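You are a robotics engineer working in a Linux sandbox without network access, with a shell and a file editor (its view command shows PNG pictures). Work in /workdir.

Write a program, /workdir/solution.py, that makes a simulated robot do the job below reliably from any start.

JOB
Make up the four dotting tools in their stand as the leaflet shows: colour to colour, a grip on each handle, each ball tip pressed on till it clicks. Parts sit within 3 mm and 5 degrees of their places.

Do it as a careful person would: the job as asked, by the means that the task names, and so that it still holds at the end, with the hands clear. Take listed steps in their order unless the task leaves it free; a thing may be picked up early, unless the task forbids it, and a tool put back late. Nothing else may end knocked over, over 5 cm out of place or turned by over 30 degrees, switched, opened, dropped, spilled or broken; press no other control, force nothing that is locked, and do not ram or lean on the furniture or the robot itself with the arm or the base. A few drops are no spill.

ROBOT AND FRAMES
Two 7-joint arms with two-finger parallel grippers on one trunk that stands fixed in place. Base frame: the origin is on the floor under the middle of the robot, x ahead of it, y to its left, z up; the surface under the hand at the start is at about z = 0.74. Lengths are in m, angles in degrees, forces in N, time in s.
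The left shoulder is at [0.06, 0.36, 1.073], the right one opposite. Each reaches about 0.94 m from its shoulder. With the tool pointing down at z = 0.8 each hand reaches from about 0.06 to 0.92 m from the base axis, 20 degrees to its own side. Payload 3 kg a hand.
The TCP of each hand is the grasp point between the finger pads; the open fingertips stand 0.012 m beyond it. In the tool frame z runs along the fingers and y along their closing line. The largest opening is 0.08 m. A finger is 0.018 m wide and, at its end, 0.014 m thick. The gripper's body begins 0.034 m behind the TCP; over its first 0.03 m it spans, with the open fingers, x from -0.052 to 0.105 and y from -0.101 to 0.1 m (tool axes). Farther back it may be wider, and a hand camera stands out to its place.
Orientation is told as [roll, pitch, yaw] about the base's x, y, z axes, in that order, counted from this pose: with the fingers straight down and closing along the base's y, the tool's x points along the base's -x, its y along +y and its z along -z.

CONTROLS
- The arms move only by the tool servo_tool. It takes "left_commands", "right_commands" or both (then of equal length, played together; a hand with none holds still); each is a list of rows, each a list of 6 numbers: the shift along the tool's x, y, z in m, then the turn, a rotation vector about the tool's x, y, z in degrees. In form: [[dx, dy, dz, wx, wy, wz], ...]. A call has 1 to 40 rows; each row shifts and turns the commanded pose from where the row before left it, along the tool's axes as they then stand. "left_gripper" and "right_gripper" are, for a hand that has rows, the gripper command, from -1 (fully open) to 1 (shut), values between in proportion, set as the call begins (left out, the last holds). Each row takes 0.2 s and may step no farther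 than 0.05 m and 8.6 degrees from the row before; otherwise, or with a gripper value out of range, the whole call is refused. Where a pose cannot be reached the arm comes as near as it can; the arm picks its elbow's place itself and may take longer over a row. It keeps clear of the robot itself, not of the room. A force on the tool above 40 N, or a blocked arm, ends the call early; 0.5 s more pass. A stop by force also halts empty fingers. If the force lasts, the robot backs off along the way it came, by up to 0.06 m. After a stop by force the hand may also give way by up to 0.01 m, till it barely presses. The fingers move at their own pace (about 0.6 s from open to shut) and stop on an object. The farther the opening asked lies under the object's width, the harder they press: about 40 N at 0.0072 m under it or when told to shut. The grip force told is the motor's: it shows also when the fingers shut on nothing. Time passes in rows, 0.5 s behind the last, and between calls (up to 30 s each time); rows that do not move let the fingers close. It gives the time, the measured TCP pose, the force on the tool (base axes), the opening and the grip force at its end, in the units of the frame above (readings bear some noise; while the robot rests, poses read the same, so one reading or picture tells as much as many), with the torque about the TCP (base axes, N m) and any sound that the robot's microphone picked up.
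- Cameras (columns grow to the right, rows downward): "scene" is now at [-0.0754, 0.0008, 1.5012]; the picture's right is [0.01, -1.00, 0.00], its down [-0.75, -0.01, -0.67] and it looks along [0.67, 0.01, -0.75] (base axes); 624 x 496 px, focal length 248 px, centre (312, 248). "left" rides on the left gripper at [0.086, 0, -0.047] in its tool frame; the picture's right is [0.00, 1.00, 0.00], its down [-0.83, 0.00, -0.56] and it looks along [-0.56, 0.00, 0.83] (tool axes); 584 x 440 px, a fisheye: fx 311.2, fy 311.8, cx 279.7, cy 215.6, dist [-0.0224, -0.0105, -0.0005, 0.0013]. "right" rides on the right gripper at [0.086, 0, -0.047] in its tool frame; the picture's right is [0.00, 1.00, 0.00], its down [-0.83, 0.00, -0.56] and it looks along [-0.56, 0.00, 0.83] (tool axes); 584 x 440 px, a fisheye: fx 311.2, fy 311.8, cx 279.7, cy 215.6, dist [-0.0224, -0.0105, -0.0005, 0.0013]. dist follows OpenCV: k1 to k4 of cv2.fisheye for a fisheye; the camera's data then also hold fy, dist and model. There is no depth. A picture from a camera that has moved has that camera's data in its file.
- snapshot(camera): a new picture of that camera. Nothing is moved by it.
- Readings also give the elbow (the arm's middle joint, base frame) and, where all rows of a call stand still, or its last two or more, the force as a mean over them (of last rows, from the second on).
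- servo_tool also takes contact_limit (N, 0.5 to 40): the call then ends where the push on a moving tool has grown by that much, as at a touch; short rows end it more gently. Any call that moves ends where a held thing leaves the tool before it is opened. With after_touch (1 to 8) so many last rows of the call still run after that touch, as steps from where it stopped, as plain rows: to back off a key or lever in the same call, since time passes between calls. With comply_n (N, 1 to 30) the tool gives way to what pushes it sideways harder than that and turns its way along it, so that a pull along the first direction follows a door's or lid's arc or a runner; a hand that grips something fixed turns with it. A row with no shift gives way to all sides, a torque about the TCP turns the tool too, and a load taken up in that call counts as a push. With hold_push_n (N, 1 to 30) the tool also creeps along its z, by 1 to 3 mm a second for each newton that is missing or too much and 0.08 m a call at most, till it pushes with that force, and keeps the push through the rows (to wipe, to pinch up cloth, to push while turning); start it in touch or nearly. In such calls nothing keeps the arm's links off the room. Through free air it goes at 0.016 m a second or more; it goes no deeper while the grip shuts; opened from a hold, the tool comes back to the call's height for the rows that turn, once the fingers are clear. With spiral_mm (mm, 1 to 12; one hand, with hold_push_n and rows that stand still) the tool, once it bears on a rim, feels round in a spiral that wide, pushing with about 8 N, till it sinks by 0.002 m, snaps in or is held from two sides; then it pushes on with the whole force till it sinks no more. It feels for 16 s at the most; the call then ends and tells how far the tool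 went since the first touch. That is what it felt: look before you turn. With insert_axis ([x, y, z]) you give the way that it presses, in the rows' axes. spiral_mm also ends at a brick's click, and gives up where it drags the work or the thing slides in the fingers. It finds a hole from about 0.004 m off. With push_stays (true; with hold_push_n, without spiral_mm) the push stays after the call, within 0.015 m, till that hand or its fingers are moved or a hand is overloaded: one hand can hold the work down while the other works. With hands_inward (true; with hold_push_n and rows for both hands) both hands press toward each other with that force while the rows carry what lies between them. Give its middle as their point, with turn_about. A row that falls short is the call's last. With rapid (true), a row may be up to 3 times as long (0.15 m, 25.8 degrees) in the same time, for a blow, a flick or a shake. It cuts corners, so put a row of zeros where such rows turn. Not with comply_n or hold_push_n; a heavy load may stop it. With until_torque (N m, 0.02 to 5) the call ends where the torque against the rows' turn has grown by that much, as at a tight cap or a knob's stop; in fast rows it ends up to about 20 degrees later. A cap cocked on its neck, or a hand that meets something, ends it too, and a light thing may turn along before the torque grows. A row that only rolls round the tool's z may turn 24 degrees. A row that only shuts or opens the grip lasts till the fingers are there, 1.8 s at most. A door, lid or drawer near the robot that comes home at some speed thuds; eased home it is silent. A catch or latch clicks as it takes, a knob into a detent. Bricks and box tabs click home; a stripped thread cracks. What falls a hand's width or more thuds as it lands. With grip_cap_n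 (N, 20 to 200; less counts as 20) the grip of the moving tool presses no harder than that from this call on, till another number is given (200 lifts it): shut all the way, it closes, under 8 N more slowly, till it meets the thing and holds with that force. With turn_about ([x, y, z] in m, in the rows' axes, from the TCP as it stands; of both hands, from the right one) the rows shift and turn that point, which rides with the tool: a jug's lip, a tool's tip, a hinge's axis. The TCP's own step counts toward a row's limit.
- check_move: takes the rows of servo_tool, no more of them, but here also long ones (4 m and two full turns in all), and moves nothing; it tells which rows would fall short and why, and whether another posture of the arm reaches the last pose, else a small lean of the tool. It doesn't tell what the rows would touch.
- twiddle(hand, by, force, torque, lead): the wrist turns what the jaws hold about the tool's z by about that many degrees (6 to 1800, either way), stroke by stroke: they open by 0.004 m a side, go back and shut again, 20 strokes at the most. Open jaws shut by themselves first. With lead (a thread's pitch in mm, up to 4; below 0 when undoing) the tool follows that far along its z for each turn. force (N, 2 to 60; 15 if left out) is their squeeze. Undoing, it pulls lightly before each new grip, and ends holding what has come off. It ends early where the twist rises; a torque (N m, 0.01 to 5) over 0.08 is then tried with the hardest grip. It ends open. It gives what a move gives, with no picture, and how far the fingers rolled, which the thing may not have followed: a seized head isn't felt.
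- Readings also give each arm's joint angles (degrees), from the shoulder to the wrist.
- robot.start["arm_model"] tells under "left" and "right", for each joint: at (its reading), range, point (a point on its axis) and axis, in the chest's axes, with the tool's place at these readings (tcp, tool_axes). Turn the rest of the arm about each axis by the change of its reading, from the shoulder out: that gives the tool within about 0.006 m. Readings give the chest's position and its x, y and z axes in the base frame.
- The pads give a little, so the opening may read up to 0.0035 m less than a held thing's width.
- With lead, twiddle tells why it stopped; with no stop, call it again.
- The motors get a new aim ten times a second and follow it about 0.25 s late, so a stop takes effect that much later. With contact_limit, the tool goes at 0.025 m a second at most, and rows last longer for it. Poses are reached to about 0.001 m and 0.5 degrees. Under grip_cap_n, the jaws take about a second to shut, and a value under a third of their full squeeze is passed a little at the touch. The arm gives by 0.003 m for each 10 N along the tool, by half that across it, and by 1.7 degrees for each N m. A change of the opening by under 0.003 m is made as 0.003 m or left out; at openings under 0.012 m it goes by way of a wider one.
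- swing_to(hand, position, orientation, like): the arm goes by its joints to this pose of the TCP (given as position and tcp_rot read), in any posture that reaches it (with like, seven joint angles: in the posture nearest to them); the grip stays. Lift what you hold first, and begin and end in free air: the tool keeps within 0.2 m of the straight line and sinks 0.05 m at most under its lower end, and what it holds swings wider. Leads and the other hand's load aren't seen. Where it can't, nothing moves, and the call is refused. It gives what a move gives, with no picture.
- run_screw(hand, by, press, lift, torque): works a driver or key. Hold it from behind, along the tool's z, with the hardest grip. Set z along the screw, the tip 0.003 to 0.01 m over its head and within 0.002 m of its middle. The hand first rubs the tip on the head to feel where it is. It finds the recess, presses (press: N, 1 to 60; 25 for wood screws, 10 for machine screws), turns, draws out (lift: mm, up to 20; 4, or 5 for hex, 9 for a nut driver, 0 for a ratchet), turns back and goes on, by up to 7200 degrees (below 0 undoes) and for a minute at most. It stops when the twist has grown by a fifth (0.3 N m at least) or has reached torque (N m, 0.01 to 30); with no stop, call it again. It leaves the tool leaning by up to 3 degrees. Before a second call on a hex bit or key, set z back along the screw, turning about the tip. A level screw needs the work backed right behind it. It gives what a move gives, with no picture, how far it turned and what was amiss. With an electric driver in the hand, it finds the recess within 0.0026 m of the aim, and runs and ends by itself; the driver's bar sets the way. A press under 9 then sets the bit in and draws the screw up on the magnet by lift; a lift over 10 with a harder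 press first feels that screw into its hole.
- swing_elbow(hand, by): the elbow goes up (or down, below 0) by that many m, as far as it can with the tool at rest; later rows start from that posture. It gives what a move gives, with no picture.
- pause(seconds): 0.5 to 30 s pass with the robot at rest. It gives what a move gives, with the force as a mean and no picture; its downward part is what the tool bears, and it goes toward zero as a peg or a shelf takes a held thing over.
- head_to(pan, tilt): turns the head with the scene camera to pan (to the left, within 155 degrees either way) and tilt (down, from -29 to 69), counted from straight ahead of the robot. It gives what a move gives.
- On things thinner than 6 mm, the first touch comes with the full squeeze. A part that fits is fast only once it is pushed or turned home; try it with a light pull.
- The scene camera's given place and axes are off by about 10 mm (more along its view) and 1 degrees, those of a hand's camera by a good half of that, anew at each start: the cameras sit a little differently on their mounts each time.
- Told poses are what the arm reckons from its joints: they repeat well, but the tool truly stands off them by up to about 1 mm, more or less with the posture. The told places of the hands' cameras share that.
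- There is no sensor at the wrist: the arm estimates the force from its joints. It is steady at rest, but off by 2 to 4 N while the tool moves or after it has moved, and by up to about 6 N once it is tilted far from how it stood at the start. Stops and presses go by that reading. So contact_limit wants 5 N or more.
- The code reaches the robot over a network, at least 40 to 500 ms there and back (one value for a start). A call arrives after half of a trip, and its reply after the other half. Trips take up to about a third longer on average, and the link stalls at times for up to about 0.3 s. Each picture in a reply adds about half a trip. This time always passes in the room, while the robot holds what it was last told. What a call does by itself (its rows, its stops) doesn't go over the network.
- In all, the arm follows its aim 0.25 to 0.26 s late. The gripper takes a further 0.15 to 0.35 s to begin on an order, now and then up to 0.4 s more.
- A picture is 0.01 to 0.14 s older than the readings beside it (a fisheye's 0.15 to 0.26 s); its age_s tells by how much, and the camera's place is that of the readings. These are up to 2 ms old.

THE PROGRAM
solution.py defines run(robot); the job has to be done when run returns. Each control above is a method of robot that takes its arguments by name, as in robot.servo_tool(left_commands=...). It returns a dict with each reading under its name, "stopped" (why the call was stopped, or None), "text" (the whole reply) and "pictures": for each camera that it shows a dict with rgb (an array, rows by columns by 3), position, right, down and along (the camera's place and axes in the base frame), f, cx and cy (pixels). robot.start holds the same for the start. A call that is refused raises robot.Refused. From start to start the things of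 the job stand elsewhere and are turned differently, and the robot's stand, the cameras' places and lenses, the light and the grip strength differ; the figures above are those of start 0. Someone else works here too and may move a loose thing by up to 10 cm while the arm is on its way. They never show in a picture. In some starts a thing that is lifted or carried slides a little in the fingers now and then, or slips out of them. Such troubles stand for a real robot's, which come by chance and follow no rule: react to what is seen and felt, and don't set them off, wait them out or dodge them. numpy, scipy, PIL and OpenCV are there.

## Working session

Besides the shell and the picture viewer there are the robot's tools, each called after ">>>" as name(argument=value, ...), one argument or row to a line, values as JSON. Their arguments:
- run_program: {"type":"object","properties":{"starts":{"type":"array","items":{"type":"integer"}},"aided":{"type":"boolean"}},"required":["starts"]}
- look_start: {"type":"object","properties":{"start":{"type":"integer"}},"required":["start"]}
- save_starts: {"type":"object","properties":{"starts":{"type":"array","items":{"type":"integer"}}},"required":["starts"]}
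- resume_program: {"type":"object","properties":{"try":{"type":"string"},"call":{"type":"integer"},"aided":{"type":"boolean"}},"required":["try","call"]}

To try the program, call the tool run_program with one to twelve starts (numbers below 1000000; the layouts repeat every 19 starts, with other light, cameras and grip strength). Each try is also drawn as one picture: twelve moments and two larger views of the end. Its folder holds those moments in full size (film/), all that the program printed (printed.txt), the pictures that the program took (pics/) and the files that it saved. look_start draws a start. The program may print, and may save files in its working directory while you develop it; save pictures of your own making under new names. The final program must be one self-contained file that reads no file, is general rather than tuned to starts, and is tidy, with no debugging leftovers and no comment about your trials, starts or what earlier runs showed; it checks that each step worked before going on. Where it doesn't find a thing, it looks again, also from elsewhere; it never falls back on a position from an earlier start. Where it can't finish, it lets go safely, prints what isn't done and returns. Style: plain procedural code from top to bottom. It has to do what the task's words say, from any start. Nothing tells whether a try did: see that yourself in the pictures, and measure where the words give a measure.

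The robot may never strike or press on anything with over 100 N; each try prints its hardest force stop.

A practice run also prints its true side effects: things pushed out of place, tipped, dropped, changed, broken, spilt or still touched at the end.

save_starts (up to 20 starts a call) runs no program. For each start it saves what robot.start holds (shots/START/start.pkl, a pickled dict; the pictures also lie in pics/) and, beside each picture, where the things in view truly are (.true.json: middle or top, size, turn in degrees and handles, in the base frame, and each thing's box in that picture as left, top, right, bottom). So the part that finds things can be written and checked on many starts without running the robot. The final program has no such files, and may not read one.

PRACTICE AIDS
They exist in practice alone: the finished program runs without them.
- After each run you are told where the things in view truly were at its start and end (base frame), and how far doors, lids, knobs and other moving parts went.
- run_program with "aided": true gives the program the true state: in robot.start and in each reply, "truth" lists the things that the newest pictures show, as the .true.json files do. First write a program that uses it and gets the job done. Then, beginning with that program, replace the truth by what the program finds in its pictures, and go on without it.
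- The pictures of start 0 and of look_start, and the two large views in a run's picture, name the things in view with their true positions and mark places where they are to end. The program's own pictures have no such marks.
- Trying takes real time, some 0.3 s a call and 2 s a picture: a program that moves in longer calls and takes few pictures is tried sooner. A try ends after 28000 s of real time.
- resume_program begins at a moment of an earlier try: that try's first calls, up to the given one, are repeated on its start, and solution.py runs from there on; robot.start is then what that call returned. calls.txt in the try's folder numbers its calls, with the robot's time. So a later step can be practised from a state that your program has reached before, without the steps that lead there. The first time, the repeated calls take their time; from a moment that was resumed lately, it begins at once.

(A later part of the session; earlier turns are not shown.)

```bash
cd /workdir; ls; wc -l src/*; cat src/a_head.py src/f_motion.py
```

```text
aided1.py
aided2.py
body.py
build.sh
data.py
dev.py
ed.py
exp_drop.py
exp_slip.py
fk.py
geo.py
jstat.py
layouts.pkl
lib.py
lib0.py
mont.py
mounts.pkl
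o1.txt
o2.txt
o3.txt
pics
runs
shots
show.py
slipcheck.py
solution.py
spots.pkl
src
src_v1
src_v2
src_v3
st1.py
st2.py
st3.py
standfit.py
start0
t1.py
t10.py
t11.py
t12.py
t13.py
t14.py
t15.py
t16.py
t17.py
t18.py
t19.py
t2.py
t20.py
t21.py
t22.py
t23.py
t24.py
t25.py
t26.py
t27.py
t28.py
t29.py
t3.py
t30.py
t31.py
t32.py
t33.py
t34.py
t4.py
t5.py
t6.py
t7.py
t8.py
t9.py
tab.py
wide.pkl
zoom.py
   98 src/a_head.py
   67 src/b_camera.py
  109 src/c_stand.py
  150 src/d_outline.py
  162 src/e_spot.py
  267 src/f_motion.py
  610 src/g_job.py
 1463 total
"""Makes up four dotting tools in their stand: handles first, then grips, then ball tips.

Everything is found with the hands' cameras, which are first calibrated on the dots painted on the stand.
"""
import itertools

import cv2
import numpy as np
from scipy.optimize import least_squares
from scipy.spatial.transform import Rotation

UP = np.array([0.0, 0.0, 1.0])
TABLE = 0.74
TRAY_FLOOR = 0.744
SIDE = {"left": 1, "right": -1}
OTHER = {"left": "right", "right": "left"}
KINDS = ["handle", "grip", "tip"]
COLOURS = ["red", "yellow", "green", "blue"]
PURITY = {"red": (0.3, 0.55), "yellow": (0.35, 0.55), "green": (0.12, 0.3), "blue": (0.2, 0.4), "grey": (-0.36, -0.22)}

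# The stand: four holes in a row, each in a painted flower of dots (count, ring radius, first angle, dot radius).
STAND_TOP = 0.778
HOLE_PITCH = 0.06
FLOWER = [(12, 0.0115, 0, 0.0024), (12, 0.0185, 15, 0.0038)]

# The parts' turned outlines in mm: height, radius, and the surface up to the next row (1 is paint).
HANDLE = [(0, 0, 1), (0, 5.1, 1), (1.4, 6.5, 1), (61.8, 6.5, 1), (62.1, 6.2, 1), (62.1, 4.6, 0), (91.1, 4.6, 0),
          (92.4, 3.6, 0), (92.4, 3.1, 2), (100.3, 2.9, 2), (101, 2.2, 2), (101, 0, 2)]
GRIP = [(0, 0, 2), (0, 4.9, 0), (0, 8.8, 0), (28.8, 8.8, 0), (28.8, 4.9, 2), (28.8, 0, 2)]
TIP = [(0, 0, 2), (0, 3.5, 1), (0, 7.1, 1), (16.6, 7.1, 1), (16.6, 6.2, 0), (23, 2.0, 0), (33.7, 1.0, 0)]
TIP_STEM = 33.8
RIB_PITCH = 0.004
BALL_RADIUS = {"red": 1.5, "yellow": 2.5, "green": 4, "blue": 6}

# Over the stand's top: where a part's lower end sits, and where it meets its hole or pin.
SEAT = {"handle": -0.028, "grip": 0.034, "tip": 0.064}
ENTRY = {"handle": 0.0, "grip": 0.073, "tip": 0.073}
# How far from its lower end a standing part is held, and a lying one; how far the fingers reach under a lying one's axis.
GRASP_HEIGHT = {"handle": 0.08, "grip": 0.021, "tip": 0.015}
LYING_GRASP = {"handle": (0.032, 0.0085), "grip": (0.001, 0.007), "tip": (-0.003, 0.0055)}
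# The share of a part's outline that shows in a clear view of it, and in a poor one.
CLEAR = {"handle": 0.42, "grip": 0.48, "tip": 0.33}
CLEAR_LYING = 0.46
FAINT = {"handle": 0.25, "grip": 0.3, "tip": 0.22}
EDGE_NOISE = 1.5

# The arm's links, and boxes round the hand in the tool's frame.
UPPER_ARM, FOREARM, WRIST_OFFSET, WRIST_BACK = 0.3266, 0.3928, 0.088, 0.207
HAND_BOXES = np.array([((-0.02, -0.103, -0.1), (0.02, 0.103, -0.034)),
                       ((-0.053, -0.017, -0.087), (-0.02, 0.017, -0.046)),
                       ((0.02, -0.022, -0.075), (0.105, 0.022, -0.034)),
                       ((-0.05, -0.05, -0.25), (0.05, 0.05, -0.1))])
CAMERA = np.array([0.086, 0, -0.047])
HAND_CORNERS = np.array([corner for box in HAND_BOXES for corner in itertools.product(*box.T)])

# The window on the right: how near the hand may come to its sill and its frame, and the elbow to either.
SILL_Y, SILL_TOP, WINDOW_Y, ELBOW_Y = -0.495, 0.86, -0.54, -0.44

OPEN = 0.03
FINGER_TO_FINGER = 0.023
WORK_AREA, FRINGE = 0.44, 0.08
CRUISE = 0.93
PARKED = np.array([0.52, 0.39, 1.0])
PARKED_JOINTS = [0, -6, 0, 138, 0, 48, 0]
TILTS = [0, 10, 20, 30, 40]
PINCH_TILTS = [-35, -18, 0, 20, 40, 60]
PUSH = 0.06
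RELAY_COST = 8
ATTEMPTS = 7
LOOKOUTS = np.array([(x, y) for x in (0.54, 0.74) for y in (-0.34, -0.12, 0.12, 0.38)])

S = {}


class Setback(Exception):
    """A step did not work."""


def unit(v):
    return v / (np.linalg.norm(v, axis=-1, keepdims=True) + 1e-12)


def turn(rotation_vector):
    return cv2.Rodrigues(np.asarray(rotation_vector, float))[0]


def heading(degrees):
    return np.array([np.cos(np.radians(degrees)), np.sin(np.radians(degrees)), 0.0])


def bearing(v):
    return np.degrees(np.arctan2(v[1], v[0]))


def apart(a, b):
    """The distance between two places, seen from above."""
    return np.linalg.norm(a[:2] - b[:2])


# ---------------------------------------------------------------- moving the arms
# A hand's pose is (position, [roll, pitch, yaw]). Yaw is counted on past 180, so it also tells how the wrist is wound.

def axes(angles):
    return Rotation.from_euler("xyz", angles, degrees=True).as_matrix() * [-1, 1, -1]


def angles_of(frame):
    return Rotation.from_matrix(frame * [-1, 1, -1]).as_euler("xyz", degrees=True)


def measured(hand):
    angles = np.array(S["reply"][hand + "_tcp_rot"], float)
    if hand in S["aim"]:
        angles[2] += 360 * np.round((S["aim"][hand][1][2] - angles[2]) / 360)
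    return np.array(S["reply"][hand + "_position"], float), angles


def opening_of(hand):
    return S["reply"][hand + "_grip_width"]


def push_on(hand):
    return S["reply"][hand + "_contact_force"][2]


def rows_between(start, goal, step):
    """Rows that carry the wrist along a straight line while the tool turns, each with the pose it leads to."""
    (p0, a0), (p1, a1) = start, goal
    z0, z1 = axes(a0)[:, 2], axes(a1)[:, 2]
    count = int(max(1, np.ceil(np.linalg.norm(p1 - p0) / step), np.ceil(np.abs(a1 - a0).max() / 8)))
    while True:
        rows, last, last_frame = [], p0, axes(a0)
        for share in np.arange(1, count + 1) / count:
            angles = a0 + share * (a1 - a0)
            frame = axes(angles)
            position = p0 + share * (p1 - p0) + WRIST_BACK * (frame[:, 2] - z0 - share * (z1 - z0)) * [1, 1, 0]
            row = np.r_[(position - last) @ last_frame, np.degrees(Rotation.from_matrix(last_frame.T @ frame).as_rotvec())]
            rows.append((row, (position, angles)))
            last, last_frame = position, frame
        if all(np.linalg.norm(row[:3]) <= 1.001 * step and np.linalg.norm(row[3:]) <= 8.3 for row, _ in rows):
            return rows
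        count += 1


def move(hand, poses, opening=None, step=0.035, **feel):
    """Goes through the poses. With options for feeling, tells whether it was stopped; without, a stop is a setback."""
    rows, last = [], S["aim"][hand]
    for position, angles in poses:
        goal = np.array(position, float), np.array(angles, float)
        rows += rows_between(last, goal, step)
        last = goal
    for first in range(0, len(rows), 40):
        batch = rows[first:first + 40]
        order = {hand + "_commands": [row.tolist() for row, _ in batch]}
        if opening is not None:
            order[hand + "_gripper"] = float(1 - opening / 0.04)
        reply = S["reply"] = S["robot"].servo_tool(**order, **feel)
        S["clicks"] += "heard: snap" in reply["text"]
        frame = axes(reply[hand + "_tcp_rot"])
        S["aim"][hand] = min((pose for _, pose in batch), key=lambda pose: np.linalg.norm(axes(pose[1]) - frame))
        wanted, reached = batch[-1][1], measured(hand)
        short = not feel and np.linalg.norm(reached[0] - wanted[0]) > 0.005
        if reply["stopped"] or short or "hold_push_n" in feel:
            S["aim"][hand] = reached
        else:
            S["aim"][hand] = wanted if feel else tuple(w + 0.25 * (r - w) for w, r in zip(wanted, reached))
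        if reply["stopped"]:
            if not feel:
                raise Setback(f"the {hand} hand was stopped: {reply['stopped']}")
            return True
    if not feel and np.linalg.norm(reached[0] - wanted[0]) > 0.02:
        raise Setback(f"the {hand} hand did not get there")
    return False


def shift(hand, by, **options):
    position, angles = S["aim"][hand]
    return move(hand, [(position + by, angles)], **options)


def set_jaws(hand, opening):
    move(hand, [S["aim"][hand]] * 3, opening)


def settle(hand, position, angles):
    """Goes to a nearby pose and takes out what the joints' friction leaves."""
    move(hand, [(position, angles)], step=0.012)
    for _ in range(3):
        error = position - measured(hand)[0]
        if np.linalg.norm(error[:2]) < 0.0005:
            break
        shift(hand, error, grip_cap_n=200)


def raise_elbow():
    """Swings the right elbow up if it has drifted out to the window's side."""
    position, angles = S["aim"]["right"]
    outward = heading(bearing(position - WRIST_BACK * axes(angles)[:, 2] - shoulder("right")) - 90)
    if (S["reply"]["right_elbow"] - shoulder("right")) @ outward > 0.07:
        S["reply"] = S["robot"].swing_elbow(hand="right", by=0.2)


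def travel(hand, position, angles, opening=None, height=CRUISE):
    """Goes up, over and down, and comes to rest there."""
    here, turned = S["aim"][hand]
    level = max(height, min(here[2], position[2]))
    if here[2] < level - 0.001:
        move(hand, [(np.r_[here[:2], level], turned)], opening)
    if hand == "right" and position[1] < min(here[1] - 0.02, -0.15):
        raise_elbow()
    move(hand, [(np.r_[position[:2], max(level, position[2])], angles), (position, angles), (position, angles)], opening)


def park(hand):
    place = PARKED * [1, SIDE[hand], 1]
    if np.linalg.norm(S["aim"][hand][0] - place) > 0.02:
        travel(hand, place, [0, 0, 0], height=0.96)
    if np.abs(np.subtract(S["reply"][hand + "_joint angles"], PARKED_JOINTS)).max() > 30:
        swing_back(hand)


def swing_back(hand):
    """Parks an arm by its joints, out of a posture that straight moves do not get it out of."""
    place = PARKED * [1, SIDE[hand], 1]
    try:
        S["reply"] = S["robot"].swing_to(hand=hand, position=place.tolist(), orientation=[0, 0, 0], like=PARKED_JOINTS)
    except S["robot"].Refused as refusal:
        print(f"The {hand} arm cannot be parked: {refusal}")
    else:
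        S["aim"][hand] = place, np.zeros(3)
        S["aim"][hand] = measured(hand)


def look(hand):
    view = make_view(S["robot"].snapshot(camera=hand)["pictures"][hand], S["mount"][hand])
    view["hands"] = [(measured(h)[0], axes(measured(h)[1]), opening_of(h)) for h in SIDE]
    return view


def to_tool(hand, part):
    position, angles = measured(hand)
    return dict(part, base=(part["base"] - position) @ axes(angles), axis=part["axis"] @ axes(angles))


def to_room(hand, part):
    position, angles = measured(hand)
    return dict(part, base=position + axes(angles) @ part["base"], axis=axes(angles) @ part["axis"])


# ---------------------------------------------------------------- choosing poses

def shoulder(hand):
    return np.array([0.06, 0.36 * SIDE[hand], 1.073])


def strain(hand, position, angles):
    """How awkward a pose is for the arm: infinite beyond its reach, its wrist's range or the room beside it."""
    frame = axes(angles)
    tool = frame[:, 2]
    span = position - WRIST_BACK * tool - shoulder(hand)
    distance = np.linalg.norm(span) - 0.08
    bend = np.arccos(np.clip((distance ** 2 + FOREARM ** 2 - UPPER_ARM ** 2) / (2 * distance * FOREARM), -1, 1))
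    plane = across(unit(span), -UP)
    forearm = plane @ [np.sin(bend + 0.21), 0, np.cos(bend + 0.21)]
    outward = across(tool, forearm)[:, 0]
    reach = np.linalg.norm(span - WRIST_OFFSET * outward)
    wrist_bend = np.degrees(np.arccos(forearm @ tool))
    wound = -SIDE[hand] * np.degrees(np.arctan2(outward @ frame[:, 1], -outward @ frame[:, 0]))
    wound += 360 * np.round(((angles[2] - bearing(span)) * SIDE[hand] - wound) / 360)
    swivel = np.interp(wound, [-170, -130, -80, -30], [70, 45, 30, 12]) + 45 * max(0, tool @ plane[:, 1]) * (wound < -60)
    elbow = shoulder(hand) + plane @ [0, -FOREARM * np.sin(bend) * np.sin(np.radians(swivel)), distance - FOREARM * np.cos(bend)]
    if not 0.24 < reach < 0.712 or not -200 < wound < 110 or position[1] * SIDE[hand] < -0.18:
        return np.inf
    return ((max(0, reach - 0.67) / 0.025) ** 2 + (max(0, 20 - wrist_bend) / 12) ** 2
            + (max(0, wound - 70, -160 - wound) / 22) ** 2 + abs(wound) / 200 + (max(0, ELBOW_Y - elbow[1]) / 0.008) ** 2)


def obstacle(part):
    """A part as a row of balls (x, y, z, radius)."""
    heights = np.arange(0.003, length(part), 0.004)
    return np.column_stack([along(part, heights[:, None]), np.maximum(radius_at(part, heights), 0.004)])


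def stand_obstacles(skip=None):
    """The stand, and what stands in it but for one colour, as balls."""
    top = [[*on_stand(S["stand"], np.array([x, y, -0.008])), 0.008]
           for x in np.linspace(-0.118, 0.118, 21) for y in np.linspace(-0.038, 0.026, 6)]
    tools = [obstacle(seated(kind, colour)) for colour in COLOURS for kind in S["fitted"][colour] if colour != skip]
    return np.concatenate([top] + tools)


def room_cost(position, frame):
    """How near the hand comes to the table, the window, or the leaflet that leans back somewhere behind the stand."""
    x, y, z = (position + HAND_CORNERS @ frame.T).T
    if z.min() < TABLE + 0.008:
        return np.inf
    trays = TABLE + 0.022 - z.min()
    window = (np.where(z < SILL_TOP, SILL_Y, WINDOW_Y) - y).max()
    foot = max(hole(S["stand"], colour)[0] for colour in COLOURS) + 0.075
    leaflet = np.where(np.abs(y) < 0.28, x - foot - 0.5 * (z - TABLE), 0).max()
    return (max(0, trays) / 0.005) ** 2 + (max(0, window) / 0.012) ** 2 + min(3, (max(0, leaflet) / 0.015) ** 2)


def fingertips(tilt):
    """How far the fingers reach below the TCP."""
    return 0.012 * np.cos(np.radians(tilt)) + 0.009 * abs(np.sin(np.radians(tilt)))


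def finger_boxes(opening):
    """Boxes round the fingers, with the room that they sweep as they shut."""
    inner, outer = max(0, opening / 2 - 0.01), opening / 2
    boxes = np.array([((-0.011, inner, -0.034), (0.011, outer + 0.031, -0.008)), ((-0.009, inner, -0.008), (0.009, outer + 0.016, 0.012))])
    return np.concatenate([boxes, np.sort(boxes * [1, -1, 1], axis=1)])


def clearance(boxes, position, frame, balls):
    centres = (balls[:, :3] - position) @ frame
    outside = np.maximum(0, np.maximum(boxes[:, :1] - centres, centres - boxes[:, 1:]))
    return (np.linalg.norm(outside, axis=-1) - balls[:, 3]).min(initial=1)


def pose_cost(hand, position, angles, balls, opening=OPEN):
    """The strain of a pose, and more near an obstacle or near a pose that failed; infinite where it would touch."""
    cost, frame = strain(hand, position, angles), axes(angles)
    if cost == np.inf:
        return cost
    beside = balls[balls[:, 2] + balls[:, 3] > position[2] - fingertips(angles[1])]
    gap = min(clearance(HAND_BOXES, position, frame, balls), clearance(finger_boxes(opening), position, frame, beside))
    if gap < 0.002:
        return np.inf
    for place, turned in S["failed"]:
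        if np.linalg.norm(axes(turned) - frame) < 0.6:
            cost += 4 * max(0, 1 - apart(place, position) / 0.025)
    return cost + room_cost(position, frame) + (max(0, 0.012 - gap) / 0.005) ** 2


def best_yaw(hand, base, hold, balls):
    """The cheapest pose in which a part held like this stands upright with its base at that place: cost and pose."""
    poses = [upright_pose(base, hold, yaw) for yaw in range(-252, 253, 6)]
    return min(((pose_cost(hand, *pose, balls), pose) for pose in poses), key=lambda option: option[0])


def upright_pose(base, hold, yaw):
    x, y, z = hold["axis"] * [-1, 1, -1]
    angles = np.array([np.degrees(np.arctan2(y, z)), -np.degrees(np.arctan2(x, np.hypot(y, z))), yaw])
    return base - axes(angles) @ hold["base"], angles


def top_hold(kind, tilt):
    """A standing part in the tool's frame, when it is taken from above with the camera raised by tilt."""
    axis = axes([0, tilt, 0])[2]
    return dict(base=-max(GRASP_HEIGHT[kind], fingertips(tilt) + 0.002) * axis, axis=axis)


def seated(kind, colour):
    """The part as it is to end."""
    part = dict(kind=kind, colour="grey" if kind == "grip" else colour, base=hole(S["stand"], colour) + UP * SEAT[kind], axis=UP)
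    return dict(part, sunk=0.002 - SEAT[kind]) if kind == "handle" else part


def placing_costs(kind, colour):
    """For each hand and tilt of its hold, the cost of seating this part."""
    base, balls = seated(kind, colour)["base"], stand_obstacles(colour)
    return {(hand, tilt): best_yaw(hand, base, top_hold(kind, tilt), balls)[0] + tilt / 15 for hand in SIDE for tilt in TILTS}
```

```bash
cd /workdir; cat src/g_job.py
```

```text
# ---------------------------------------------------------------- finding things

def within_reach(hand, place, reach):
    way = (place - shoulder(hand))[:2]
    return place[:2] - unit(way) * max(0, np.linalg.norm(way) - reach)


def lookouts(*likely):
    """Pairs of views over the table: first over the likely places, then ever farther from the first of them."""
    places = [np.clip(place[:2], LOOKOUTS.min(0), LOOKOUTS.max(0) + [0.1, 0]) for place in likely]
    places += sorted(LOOKOUTS, key=lambda place: apart(place, likely[0]))
    for number, place in enumerate(places):
        if any(apart(place, earlier) < 0.04 for earlier in places[:number]):
            continue
        hand = "left" if place[1] > 0 else "right"
        if S["hold"] and place[1] * SIDE[S["hold"]["hand"]] > -0.1:
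            hand = S["hold"]["hand"]
        park(OTHER[hand])
        views = []
        for offset in SIDE[hand] * np.array([(0.02, 0.055), (-0.02, -0.055)]):
            position = np.r_[within_reach(hand, np.r_[np.minimum(place + offset, 0.76), 0], 0.73), 0.98 if S["hold"] else 0.96]
            travel(hand, position, [0, 15, 0], height=0.96)
            views.append(look(hand))
        yield views, place


def view_stand_from(hand, place, swing, aside, height):
    """A view of the stand from about over that place, with the hand turned by swing and set aside."""
    park(OTHER[hand])
    yaw = bearing(place - shoulder(hand))
    position = within_reach(hand, place, 0.75) + aside * heading(yaw + 90)[:2]
    travel(hand, np.r_[position, height], [0, 0, yaw + swing], height=height)
    return look(hand)


def search_stand(hand, near):
    for views, place in lookouts(near):
        for view in views:
            guess = stand_guess(view, place, 0.35)
            if guess is not None:
                found = find_stand(view_stand_from(hand, guess[:3], 0, 0, 0.98 if S["hold"] else CRUISE), guess, 0.15)
                if found:
                    S["stand"] = found[0]
                    return
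    raise Setback("the stand is not to be found")


def track_stand(view):
    found = fit_stand(view, S["stand"]) or find_stand(view, S["stand"], 0.25)
    if found:
        S["stand"] = found[0]
    return bool(found)


def calibrate(hand):
    """Learns from the stand's dots how this hand's camera sits on its mount."""
    for _ in range(3):
        sightings = []
        for swing, aside in ((-65, 0), (0, 0.05), (0, -0.05), (65, 0)):
            view = view_stand_from(hand, S["stand"][:3], swing, aside, 0.9)
            found = find_stand(view, S["stand"], 0.25)
            if found:
                sightings.append((view, found[1], found[2]))
        if len(sightings) == 4:
            mount, stand, misfit = solve_mount(sightings, found[0])
            if misfit < 0.6:
                S["mount"][hand], S["stand"] = mount, stand
                return
        search_stand(hand, S["stand"][:3])
    raise Setback(f"the {hand} camera's views of the stand do not agree")


def sightings_of(kind, colour):
    """Loose parts of this sort, each with the views that show it: clear ones as they come, doubtful ones last."""
    doubtful = []
    for views, place in lookouts(S["near"], S["tray"][kind], S["stand"]):
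        parts = spot(views, kind, colour, np.r_[place, TRAY_FLOOR], 0.24)
        if S["failed"] and over_stand(np.r_[place, 0], 0.12):
            parts += spot(views, kind, colour, np.r_[S["stand"][:2], STAND_TOP], 0.14)
        for part in sorted(parts, key=lambda part: apart(middle(part), S["near"])):
            tried = sum(apart(middle(part), failed) < 0.03 for failed, _ in S["failed"])
            clear = part["match"] > max(CLEAR[kind], 0 if is_upright(part) else CLEAR_LYING) + 0.05 * tried
            if clear and abs(part["base"][1]) < WORK_AREA + FRINGE:
                yield part, views
            elif abs(part["base"][1]) < WORK_AREA:
                doubtful.append((part, views))
    yield from sorted(doubtful, key=lambda sighting: -sighting[0]["support"])


def obstacles_round(views, part):
    """The stand and the loose parts round this one, as balls."""
    sorts = [("grip", "grey")] + list(itertools.product(["handle", "tip"], COLOURS))
    others = [other for sort in sorts if sort != (part["kind"], part["colour"]) or sort[0] == "grip"
              for other in spot(views, *sort, np.r_[middle(part)[:2], TRAY_FLOOR], 0.13)]
    return np.concatenate([stand_obstacles()] + [obstacle(other) for other in others if apart(middle(other), middle(part)) > 0.012])


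# ---------------------------------------------------------------- picking up
# A grasp is a dict: hand, tilt, yaw, its way, and its share, which tells where on a lying part it acts.
# The ways: "top" and "side" hold a standing or lying part well; a "pinch" or a "push" only gets it out into the open.

def over_lying(part, place, tilt):
    """Where the TCP goes for the fingers to reach down past this place on a lying part's axis."""
    floor = STAND_TOP if middle(part)[2] > STAND_TOP else TABLE
    return np.r_[place[:2], max(place[2] - LYING_GRASP[part["kind"]][1], floor + 0.0015) + fingertips(tilt)]


def side_pose(part, yaw, share=0):
    place = along(part, LYING_GRASP[part["kind"]][0] + share * length(part))
    return over_lying(part, place, 0), np.array([0, 0, yaw + (bearing(part["axis"]) - yaw + 180) % 360 - 180])


def pinch_pose(part, tilt, yaw, share):
    """The pose that straddles a lying part at any yaw, and the opening that this takes."""
    frame, heights = axes([0, 0, yaw]), np.linspace(0.0002, length(part) - 0.0002, 40)[:, None]
    flank = radius_at(part, heights) * unit(np.cross(UP, part["axis"]))
    edge = np.concatenate([along(part, heights) + flank, along(part, heights) - flank]) @ frame
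    x = edge[:, 0].min() + share * np.ptp(edge[:, 0])
    _, y, z = edge[np.abs(edge[:, 0] - x) < 0.012].T
    place = frame @ [x, (y.min() + y.max()) / 2, z.mean()]
    return over_lying(part, place, tilt), np.array([0, tilt, yaw]), np.ptp(y) + 0.009


def push_pose(part, tilt, yaw, share):
    """The pose with the shut fingers off one end of a lying part and clear of the stand's side, and the push from there."""
    way = heading(bearing(part["axis"]) + 180 * share)
    aside = np.cross(UP, way) * np.sign(np.cross(UP, way) @ (middle(part) - S["stand"][:3]))
    place = along(part, share * length(part)) - 0.021 * way + 0.008 * aside
    return over_lying(part, place, tilt), np.array([0, tilt, yaw]), PUSH * way


def grasp_pose(part, grasp):
    """The hand's position, angles and opening for this grasp."""
    tilt, yaw, share = grasp["tilt"], grasp["yaw"], grasp["share"]
    if grasp["way"] == "top":
        return *upright_pose(part["base"], top_hold(part["kind"], tilt), yaw), OPEN
    if grasp["way"] == "side":
        return *side_pose(part, yaw, share), OPEN
    if grasp["way"] == "pinch":
        return pinch_pose(part, tilt, yaw, share)
    return *push_pose(part, tilt, yaw, share)[:2], 0


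def cheapest_taking(hand, kind, placing):
    """The cost and tilt with which this hand best takes a part out of the other one."""
    return min((placing[hand, tilt], tilt) for tilt in (TILTS if kind == "handle" else [0]))


def lying_cost(hand, part, balls, position, angles, opening=OPEN):
    """The cost of a pose at a lying part: the camera should see it on the way down, and the fingers meet no wood."""
    cost = pose_cost(hand, position, angles, balls, opening)
    if cost == np.inf:
        return cost
    eye = position + UP * 0.05 + axes(angles) @ CAMERA
    sight = middle(part) + np.outer(np.linspace(0.12, 0.8, 14), eye - middle(part))
    blind = (np.linalg.norm(sight[:, None] - balls[:, :3], axis=2) < balls[:, 3]).any()
    x, y, _ = np.abs((S["wood"] - position) @ axes([0, 0, angles[2]])).T
    return cost + 6 * blind + min(12, 1.5 * np.sum((x < 0.011) & (y < opening / 2 + 0.016)))


def top_grasps(hand, part, placing, balls):
    for tilt in TILTS:
        cost, (_, angles) = best_yaw(hand, part["base"], top_hold(part["kind"], tilt), balls)
        cost += min(placing[hand, tilt], RELAY_COST + tilt / 15)
        yield cost, part, dict(hand=hand, way="top", tilt=tilt, yaw=angles[2], share=0)


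def side_grasps(hand, part, placing, balls):
    onward = min(RELAY_COST, cheapest_taking(OTHER[hand], part["kind"], placing)[0])
    ways_round = [part, end_for_end(part)] if part["kind"] == "grip" else [part]
    shares = np.arange(-0.2, 0.17, 0.04) if part["kind"] == "handle" else [0]
    for turned, share, turns in itertools.product(ways_round, shares, (-360, 0, 360)):
        yaw = bearing(turned["axis"]) + turns
        cost = lying_cost(hand, turned, balls, *side_pose(turned, yaw, share)) + onward + 8 * abs(share)
        yield cost, turned, dict(hand=hand, way="side", tilt=0, yaw=yaw, share=share)


def pinches(hand, part, balls):
    """Pinches are the more doubtful the more askew, wide, tilted or far from the part's thick stretch they are."""
    heights = np.linspace(0, length(part), 40)
    bulk = along(part, np.average(heights, weights=radius_at(part, heights) ** 2))
    shares = np.linspace(0, 1, 13 if part["kind"] == "handle" else 7)
    for tilt, skew, share in itertools.product(PINCH_TILTS, np.arange(-360, 361, 22.5), shares):
        yaw = bearing(part["axis"]) + skew
        position, angles, opening = pinch_pose(part, tilt, yaw, share)
        if opening < (0.04 if part["kind"] == "handle" else 0.06):
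            doubt = 3 * abs(np.sin(np.radians(2 * skew))) + 2 * (opening > 0.043) + abs(tilt) / 20
            doubt += 5 * apart(position, bulk) / length(part)
            cost = lying_cost(hand, part, balls, position, angles, opening) + RELAY_COST + 1 + doubt
            yield cost, part, dict(hand=hand, way="pinch", tilt=tilt, yaw=yaw, share=share)


def pushes(hand, part, balls):
    for tilt, skew, share in itertools.product(PINCH_TILTS, (-270, -90, 90, 270), (0, 1)):
        yaw = bearing(part["axis"]) + skew
        position, angles, push = push_pose(part, tilt, yaw, share)
        cost = max(lying_cost(hand, part, balls, position + gone * push, angles, 0) for gone in (0, 0.3, 0.6, 1))
        inward = push @ (S["stand"][:3] - middle(part)) > 0
        yield cost + 2 * RELAY_COST + 6 * inward, part, dict(hand=hand, way="push", tilt=tilt, yaw=yaw, share=share)


def choose_grasp(part, colour, balls):
    """The cheapest way to take this part toward its seat: its cost, the part and the grasp."""
    placing, grasps = placing_costs(part["kind"], colour), top_grasps if is_upright(part) else side_grasps
    options = [option for hand in SIDE for option in grasps(hand, part, placing, balls)]
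    if not is_upright(part) and part["match"] > CLEAR_LYING and min(option[0] for option in options) > RELAY_COST + 1:
        for hand in SIDE:
            options += pinches(hand, part, balls)
            options += pushes(hand, part, balls) if over_stand(middle(part), 0.03) else []
    return min(options, key=lambda option: option[0])


def close_in(part, grasp):
    """Brings the hand over a sighted part. Gives the part as it shows from there, and the views."""
    hand, kind = grasp["hand"], part["kind"]
    park(OTHER[hand])
    position, angles, opening = grasp_pose(part, grasp)
    travel(hand, np.r_[position[:2], max(0.905, position[2] + 0.1)], angles, opening)
    views = [look(hand)]
    move(hand, [(position + UP * 0.05, angles)] * 2, step=0.025)
    views.append(look(hand))
    part = fit_loose(views, part, 0.002)
    rivals = [fit_loose(views, guess, 0.003) for guess in tip_guesses(part["colour"], along(part, 0.008))] if kind == "tip" else []
    part = max([part] + [rival for rival in rivals if rival["axis"] @ part["axis"] < 0.9], key=lambda fit: fit["support"])
    if not shows(views[-1], part) or part["stray"] > 5:
        raise Setback(f"the {kind} is no longer where it was seen")
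    return part, views


def take(part, grasp, views):
    """Comes down on a part and lifts it. A lying one is pinched even if a finger rests on a tray's rim."""
    hand, kind = grasp["hand"], part["kind"]
    position, angles, opening = grasp_pose(part, grasp)
    settle(hand, position + UP * 0.04, angles)
    shift(hand, position - measured(hand)[0], step=0.005, contact_limit=10)
    short = measured(hand)[0][2] - position[2]
    if short > (0.003 if is_upright(part) else 0.01):
        raise Setback(f"the hand met something beside the {kind}")
    views.append(look(hand))
    part = fit_loose(views, part, 0.001)
    if fit_still(views[-1], part) < FAINT[kind]:
        raise Setback(f"the {kind} is not between the fingers")
    close_on(hand, part, makeshift=grasp["way"] == "pinch" or short > 0.003)
    shift(hand, UP * 0.05, step=0.02)
    check_hold(look(hand))


def push_clear(part, grasp):
    """Pushes a part lengthwise along the stand, toward where the fingers can get round it."""
    hand = grasp["hand"]
    position, angles, push = push_pose(part, grasp["tilt"], grasp["yaw"], grasp["share"])
    settle(hand, position + UP * 0.04, angles)
    if shift(hand, position - measured(hand)[0], step=0.005, contact_limit=8) or shift(hand, push, step=0.005, contact_limit=8):
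        S["failed"].append((position, angles))
    shift(hand, UP * 0.06, step=0.02)


def close_on(hand, part, makeshift=False):
    """Shuts the fingers, checks the width, and notes how the part sits between them."""
    opening = opening_of(hand)
    set_jaws(hand, 0)
    hold = to_tool(hand, part)
    height = -hold["base"] @ hold["axis"]
    widths = [2 * radius_at(part, height + np.linspace(-0.009, 0.009, 19)).max()]
    if makeshift:
        widths += [2 * radius_at(part, 0.01), length(part)]
    if not any(width - 0.003 < opening_of(hand) < width + 0.001 for width in widths):
        set_jaws(hand, opening)
        raise Setback(f"the fingers missed the {part['kind']}")
    if not makeshift:
        axis = unit(hold["axis"] * [1, 0, 1])
        hold = dict(hold, base=along(hold, height) * [1, 0, 1] - height * axis, axis=axis)
    S["hold"] = dict(hold, hand=hand, width=opening_of(hand), opening=opening, tilt=measured(hand)[1][1], grasped=height,
                     doubts=0, makeshift=makeshift)


def pick_up(kind, colour):
    for part, views in sightings_of(kind, "grey" if kind == "grip" else colour):
        balls = obstacles_round(views, part)
        S["wood"] = woodwork(views, part) if S["failed"] and middle(part)[2] < STAND_TOP else np.zeros((0, 3))
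        for _ in range(2):
            cost, planned, grasp = choose_grasp(part, colour, balls)
            if cost == np.inf:
                break
            S["near"] = middle(planned)
            part, views = close_in(planned, grasp)
            if part["axis"] @ planned["axis"] > 0.9:
                return push_clear(part, grasp) if grasp["way"] == "push" else take(part, grasp, views)
    raise Setback(f"no {kind} was found that a hand can take")


def check_hold(view):
    """Measures the held part again, and follows it if it shows clearly that it has slid."""
    hold = S["hold"]
    hand = hold["hand"]
    if opening_of(hand) < 0.001:
        raise Setback(f"the {hold['kind']} has slipped out")
    if hold["makeshift"]:
        return
    part, pivot = to_room(hand, hold), -hold["base"] @ hold["axis"]
    closing = axes(measured(hand)[1])[:, 1]
    sideways, down = np.cross(closing, part["axis"]), -across(closing, UP)[:, 0]
    fits = []
    for drop in np.arange(-0.003 - max(0, pivot - hold["grasped"]), 0.022, 0.003):
        slid = dict(part, base=part["base"] + drop * down)
        fits.append((0.06, fit_part([view], slid, sideways, [0.0005, 0.0012, 0.0015, 0.02, 0.005], pivot - drop * down @ part["axis"])))
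    nudges = [sign * np.eye(5)[k] for k in (0, 2, 3) for sign in (-1, 1)] + [np.zeros(5)]
    fits.append((0.16, fit_part([view], part, sideways, [0.003, 0.0012, 0.004, 0.1, 0.01], pivot, nudges)))
    fits = [(doubt, fit) for doubt, fit in fits if fit["match"] > CLEAR[hold["kind"]]]
    fits.append((0, fit_part([view], part, sideways, [0.0003, 0.0012, 0.0003, 0.006, 0.005], pivot)))
    S["hold"] = to_tool(hand, max(fits, key=lambda option: option[1]["match"] - option[0])[1])


def held_from_above():
    return S["hold"]["axis"][2] < -0.6 and not S["hold"]["makeshift"]


def holds_well():
    """Whether the held part still sits deep enough between the pads to be seated."""
    hold = S["hold"]
    slid = -hold["base"] @ hold["axis"] - hold["grasped"]
    return (not hold["makeshift"] and hold["doubts"] < 2 and abs(opening_of(hold["hand"]) - hold["width"]) < 0.0015
            and slid < {"handle": 0.025, "grip": 0.011, "tip": 0.005}[hold["kind"]])


# ---------------------------------------------------------------- passing a part on

def hand_over(tilt):
    """One hand holds a part out by its side, upper end toward the other hand, which takes it from that end.

    The right hand holds it out almost level, which keeps its elbow away from the window. A grip or a tip is so short
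    that the hands meet fingertip to finger, with their cameras on the outside.
    """
    giver, kind = S["hold"]["hand"], S["hold"]["kind"]
    taker = OTHER[giver]
    if giver == "right":
        meeting, offered = (0.04, 1.0), [0, -10, 90]
    else:
        meeting, offered = ((0, CRUISE), [0, -45, -90]) if kind == "handle" else ((0.04, 0.99), [0, -80, -90])
    park(taker)
    travel(giver, np.r_[np.clip(S["stand"][0] - 0.1, 0.5, 0.62), meeting], offered)
    check_hold(look(giver))
    part = to_room(giver, S["hold"])
    if kind == "handle":
        angles = angles_of(across(-part["axis"], -heading(0)) @ turn([0, np.radians(tilt), 0]))
    else:
        angles = angles_of(across(*axes(offered).T[[0, 2]]))
    views = []
    for gap, slack in ((0.055, 0.003), (0.025, 0.001), (0, 0.001)):
        clear = (measured(giver)[0] - part["base"]) @ part["axis"] + FINGER_TO_FINGER
        pose = along(part, max(GRASP_HEIGHT[kind], clear) + gap), angles
        if not views:
            travel(taker, pose[0] + 0.05 * part["axis"], angles, OPEN, height=0.96)
        move(taker, [pose, pose], step=0.02)
        views.append(look(taker))
        nudges = [np.zeros(5)] + [sign * np.eye(5)[k] for k in range(3) for sign in (-1, 1)]
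        part = fit_part(views, part, heading(0), [slack, slack, slack, 0.008, 0.015], 0.6 * length(part), nudges)
        if part["match"] < 1.3 * FAINT[kind] or opening_of(giver) < 0.001:
            raise Setback(f"the {kind} is not where it was held out")
    close_on(taker, part)
    set_jaws(giver, 0.035)
    shift(giver, -0.06 * axes(offered)[:, 2])
    check_hold(look(taker))
    park(giver)


def free_spot(hands, half):
    """A bare patch of the table near the stand that these hands reach."""
    for views, place in lookouts(np.array([S["stand"][0] - 0.06, 0.0])):
        options = []
        for x, y in itertools.product(np.arange(-0.18, 0.03, 0.02) + S["stand"][0], np.arange(-0.24, 0.25, 0.02)):
            centre = np.array([x, y, TABLE])
            cost = sum(min(strain(hand, centre + UP * 0.02, [0, tilt, 0]) for tilt in (0, -15)) for hand in hands)
            if cost < np.inf and not over_stand(centre, 0.075):
                for view in views:
                    pixels = project(view, plane_grid(centre, half, 0.002))
                    patch = cv2.medianBlur(np.log(sample(view["rgb"], pixels) + 8), 5)
                    edges = cv2.morphologyEx(patch, cv2.MORPH_GRADIENT, np.ones((3, 3))).max(2) > 0.12
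                    cost += 50 * (edges | ~in_picture(view, pixels)).mean()
                options.append((cost, x, y))
        if options:
            return np.r_[min(options)[1:], TABLE]
    raise Setback("there is no free spot on the table")


def laying_pose(hand, taker, place):
    """The pose that lays a part held by its side there, turned so that the taker can get it."""
    hold, balls = S["hold"], stand_obstacles()
    tilt, options = np.clip(hold["tilt"], 0, 30), []
    for yaw in range(-180, 181, 15):
        angles = np.array([0, tilt, yaw])
        frame = axes(angles)
        hanging = -min(frame[2] @ hold["base"], frame[2] @ along(hold, length(hold)))
        position = np.r_[(place - frame @ middle(hold))[:2], TABLE + max(fingertips(tilt) + 0.002, hanging + 0.007)]
        laid = lying(hold["kind"], hold["colour"], place, length(hold) / 2, bearing(frame @ hold["axis"]))
        again = min(pose_cost(taker, *side_pose(laid, bearing(laid["axis"]) + turns), balls) for turns in (-360, 0, 360))
        options.append((pose_cost(hand, position, angles, balls) + min(again, 100), position, angles))
    return min(options, key=lambda option: option[0])[1:]


def set_down(taker):
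    """Puts the held part on the table, where the taker can get it."""
    hand = S["hold"]["hand"]
    place = free_spot({hand, taker}, 0.065 if S["hold"]["kind"] == "handle" else 0.045)
    check_hold(look(hand))
    if held_from_above():
        position, angles = best_yaw(hand, place, S["hold"], stand_obstacles())[1]
    else:
        position, angles = laying_pose(hand, taker, place)
    travel(hand, position + UP * 0.025, angles)
    shift(hand, -UP * 0.07, step=0.003, contact_limit=6)
    S["near"] = place
    let_go(hand)


def let_go(hand):
    set_jaws(hand, max(OPEN, S["hold"]["opening"]))
    S["hold"] = None
    position, angles = S["aim"][hand]
    move(hand, [(position + UP * 0.06, angles)] * 2, step=0.02)


# ---------------------------------------------------------------- seating a part

def fit_in_stand(views, kind, colour):
    """Fits a part where it should sit in the stand, with the play that it has there."""
    part = seated(kind, colour)
    if kind == "tip":
        return fit_part(views, part, heading(0), [0.0008, 0.0008, 0.0025, 0.01, 0.01], 0, [(0, 0, k, 0, 0) for k in (0, 1, 2)])
    return fit_part(views, part, heading(0), [0.0007, 0.0007, 0.0006, 0.007, 0.007], 0.014)


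def shows_seated(views, kind, colour):
    track_stand(views[-1])
    fit = fit_in_stand(views, kind, colour)
    return (fit["match"] > 1.2 * FAINT[kind] and np.mean([paint_share(view, fit) for view in views]) > 0.65
            and (fit["base"] - seated(kind, colour)["base"])[2] < 0.003)


def views_of_hole(colour):
    place = hole(S["stand"], colour)
    hand = "left" if place[1] > 0 else "right"
    return [view_stand_from(hand, place, swing, 0, CRUISE) for swing in (-40, 40)]


def height_over_seat(hand, colour):
    return (to_room(hand, S["hold"])["base"] - seated(S["hold"]["kind"], colour)["base"])[2]


def line_up(hand, colour, yaw):
    """Brings the held part just over its hole or pin, by what the camera shows of both."""
    kind, views = S["hold"]["kind"], []
    while len(views) < 2:
        before = hole(S["stand"], colour)
        base = before + UP * (ENTRY[kind] + 0.02 if views else 0.12)
        position, angles = upright_pose(base, S["hold"], yaw)
        if views:
            move(hand, [(np.r_[position[:2], S["aim"][hand][0][2]], angles), (position, angles), (position, angles)], step=0.025)
        else:
            travel(hand, position, angles, height=max(CRUISE, position[2]))
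        views.append(look(hand))
        check_hold(views[-1])
        if not holds_well():
            raise Setback(f"the {kind} has slid in the fingers")
        if not track_stand(views[-1]) and len(views) == 1:
            search_stand(hand, before)
        if apart(hole(S["stand"], colour), before) > 0.012:
            raise Setback("the stand has been moved")
    target = hole(S["stand"], colour)
    if kind != "handle":
        below = fit_in_stand(views, KINDS[KINDS.index(kind) - 1], colour)
        if below["match"] < FAINT[below["kind"]]:
            raise Setback(f"the {colour} {below['kind']} does not show in the stand")
        target = np.r_[along(below, length(below))[:2], target[2]]
    settle(hand, *upright_pose(target + UP * (ENTRY[kind] + 0.004), S["hold"], yaw))


def feel_for_hole(hand):
    axis = -axes(S["aim"][hand][1])[2]
    move(hand, [S["aim"][hand]] * 3, hold_push_n=8, spiral_mm=4, insert_axis=axis.tolist())


def slide_home(hand, colour):
    """Lowers a handle into its hole or a grip down a handle's neck, till it rests."""
    for attempt in range(4):
        if attempt == 2:
            feel_for_hole(hand)
        else:
            shift(hand, -UP * (height_over_seat(hand, colour) + 0.005), step=0.004, contact_limit=8)
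        if height_over_seat(hand, colour) < (0.012 if attempt else 0.004):
            return
    raise Setback(f"the {S['hold']['kind']} does not go down")


def press_home(hand, colour):
    """Sets a tip on its pin and presses it on, little by little, till it clicks."""
    clicks, unloaded = S["clicks"], push_on(hand)
    shift(hand, -UP * (height_over_seat(hand, colour) + 0.003), step=0.004, contact_limit=8)
    for attempt, limit in enumerate((13, 16, 22)):
        if S["clicks"] == clicks and (attempt or height_over_seat(hand, colour) > 0.007):
            feel_for_hole(hand)
        for _ in range(10):
            if S["clicks"] > clicks:
                return
            if push_on(hand) - unloaded > limit:
                break
            shift(hand, -UP * 0.002, step=0.002, grip_cap_n=200)
        shift(hand, UP * 0.004, grip_cap_n=200)
    S["hold"]["doubts"] += 1
    raise Setback("the tip does not click")


def seat(colour, yaw):
    hand, kind = S["hold"]["hand"], S["hold"]["kind"]
    park(OTHER[hand])
    line_up(hand, colour, yaw)
    if kind == "tip":
        press_home(hand, colour)
    else:
        slide_home(hand, colour)
    let_go(hand)
    if not shows_seated([look(hand)], kind, colour):
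        raise Setback(f"the {kind} does not show in its place")


# ---------------------------------------------------------------- the job

def bring(kind, colour):
    """Takes a part from wherever it is, passing it on as needed, and seats it."""
    for _ in range(12):
        hold = S["hold"]
        if not hold:
            pick_up(kind, colour)
            continue
        hand = hold["hand"]
        if not holds_well():
            set_down(hand)
            continue
        if held_from_above():
            cost, pose = best_yaw(hand, seated(kind, colour)["base"], hold, stand_obstacles(colour))
            if cost < 2 * RELAY_COST:
                return seat(colour, pose[1][2])
        else:
            cost, tilt = cheapest_taking(OTHER[hand], kind, placing_costs(kind, colour))
            if cost < RELAY_COST or kind != "handle":
                hand_over(tilt)
                continue
        set_down(OTHER[hand])
    raise Setback(f"neither hand can bring the {kind} to its place")


def recover():
    """After a setback: frees the hands and notes what they still hold."""
    S["reply"] = S["robot"].pause(seconds=1.5)
    if S["hold"]:
        S["hold"]["doubts"] += 1
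        if opening_of(S["hold"]["hand"]) < 0.001:
            S["near"], S["hold"] = measured(S["hold"]["hand"])[0], None
    for hand in sorted(SIDE, key=lambda hand: bool(S["hold"]) and hand == S["hold"]["hand"]):
        position, angles = S["aim"][hand]
        try:
            if not S["hold"] or S["hold"]["hand"] != hand:
                set_jaws(hand, OPEN)
            if apart(position, PARKED * [1, SIDE[hand], 1]) > 0.02 or position[2] < 0.9:
                S["failed"].append((position, angles))
                shift(hand, -0.04 * axes(angles)[:, 2] if position[2] > 0.9 else UP * 0.04, step=0.01)
            park(hand)
        except (Setback, S["robot"].Refused):
            swing_back(hand)


def fit_on(kind, colour):
    S["near"], S["failed"], brought = S["tray"][kind], [], False
    for _ in range(ATTEMPTS):
        try:
            if not (brought and not S["hold"] and shows_seated(views_of_hole(colour), kind, colour)):
                bring(kind, colour)
            S["fitted"][colour].append(kind)
            return
        except (Setback, S["robot"].Refused) as setback:
            print(f"{colour} {kind}: {setback}")
            brought = brought or any(over_stand(measured(hand)[0], 0.01) for hand in SIDE)
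            recover()
    if S["hold"]:
        set_down(S["hold"]["hand"])


def run(robot):
    S.clear()
    S.update(robot=robot, reply=robot.start, aim={}, hold=None, stand=None, clicks=0, failed=[],
             mount={hand: np.zeros(6) for hand in SIDE}, fitted={colour: [] for colour in COLOURS})
    for hand in SIDE:
        S["aim"][hand] = measured(hand)
    try:
        for hand in ("right", "left"):
            park(hand)
        search_stand("left", np.array([0.66, 0.05]))
        for hand in SIDE:
            calibrate(hand)
        S["tray"] = {kind: np.array([S["stand"][0] - 0.07, 0.28 if kind == "handle" else -0.28]) for kind in KINDS}
        for step, kind in enumerate(KINDS):
            for colour in sorted(COLOURS, key=lambda colour: -apart(hole(S["stand"], colour), shoulder("right"))) * 2:
                if len(S["fitted"][colour]) == step:
                    fit_on(kind, colour)
    except (Setback, robot.Refused) as setback:
        print("Stopped:", setback)
    recover()
    missing = [f"{colour} {kind}" for colour in COLOURS for kind in KINDS if kind not in S["fitted"][colour]]
    print("Not done: " + ", ".join(missing) if missing else "All four tools are made up.")
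```

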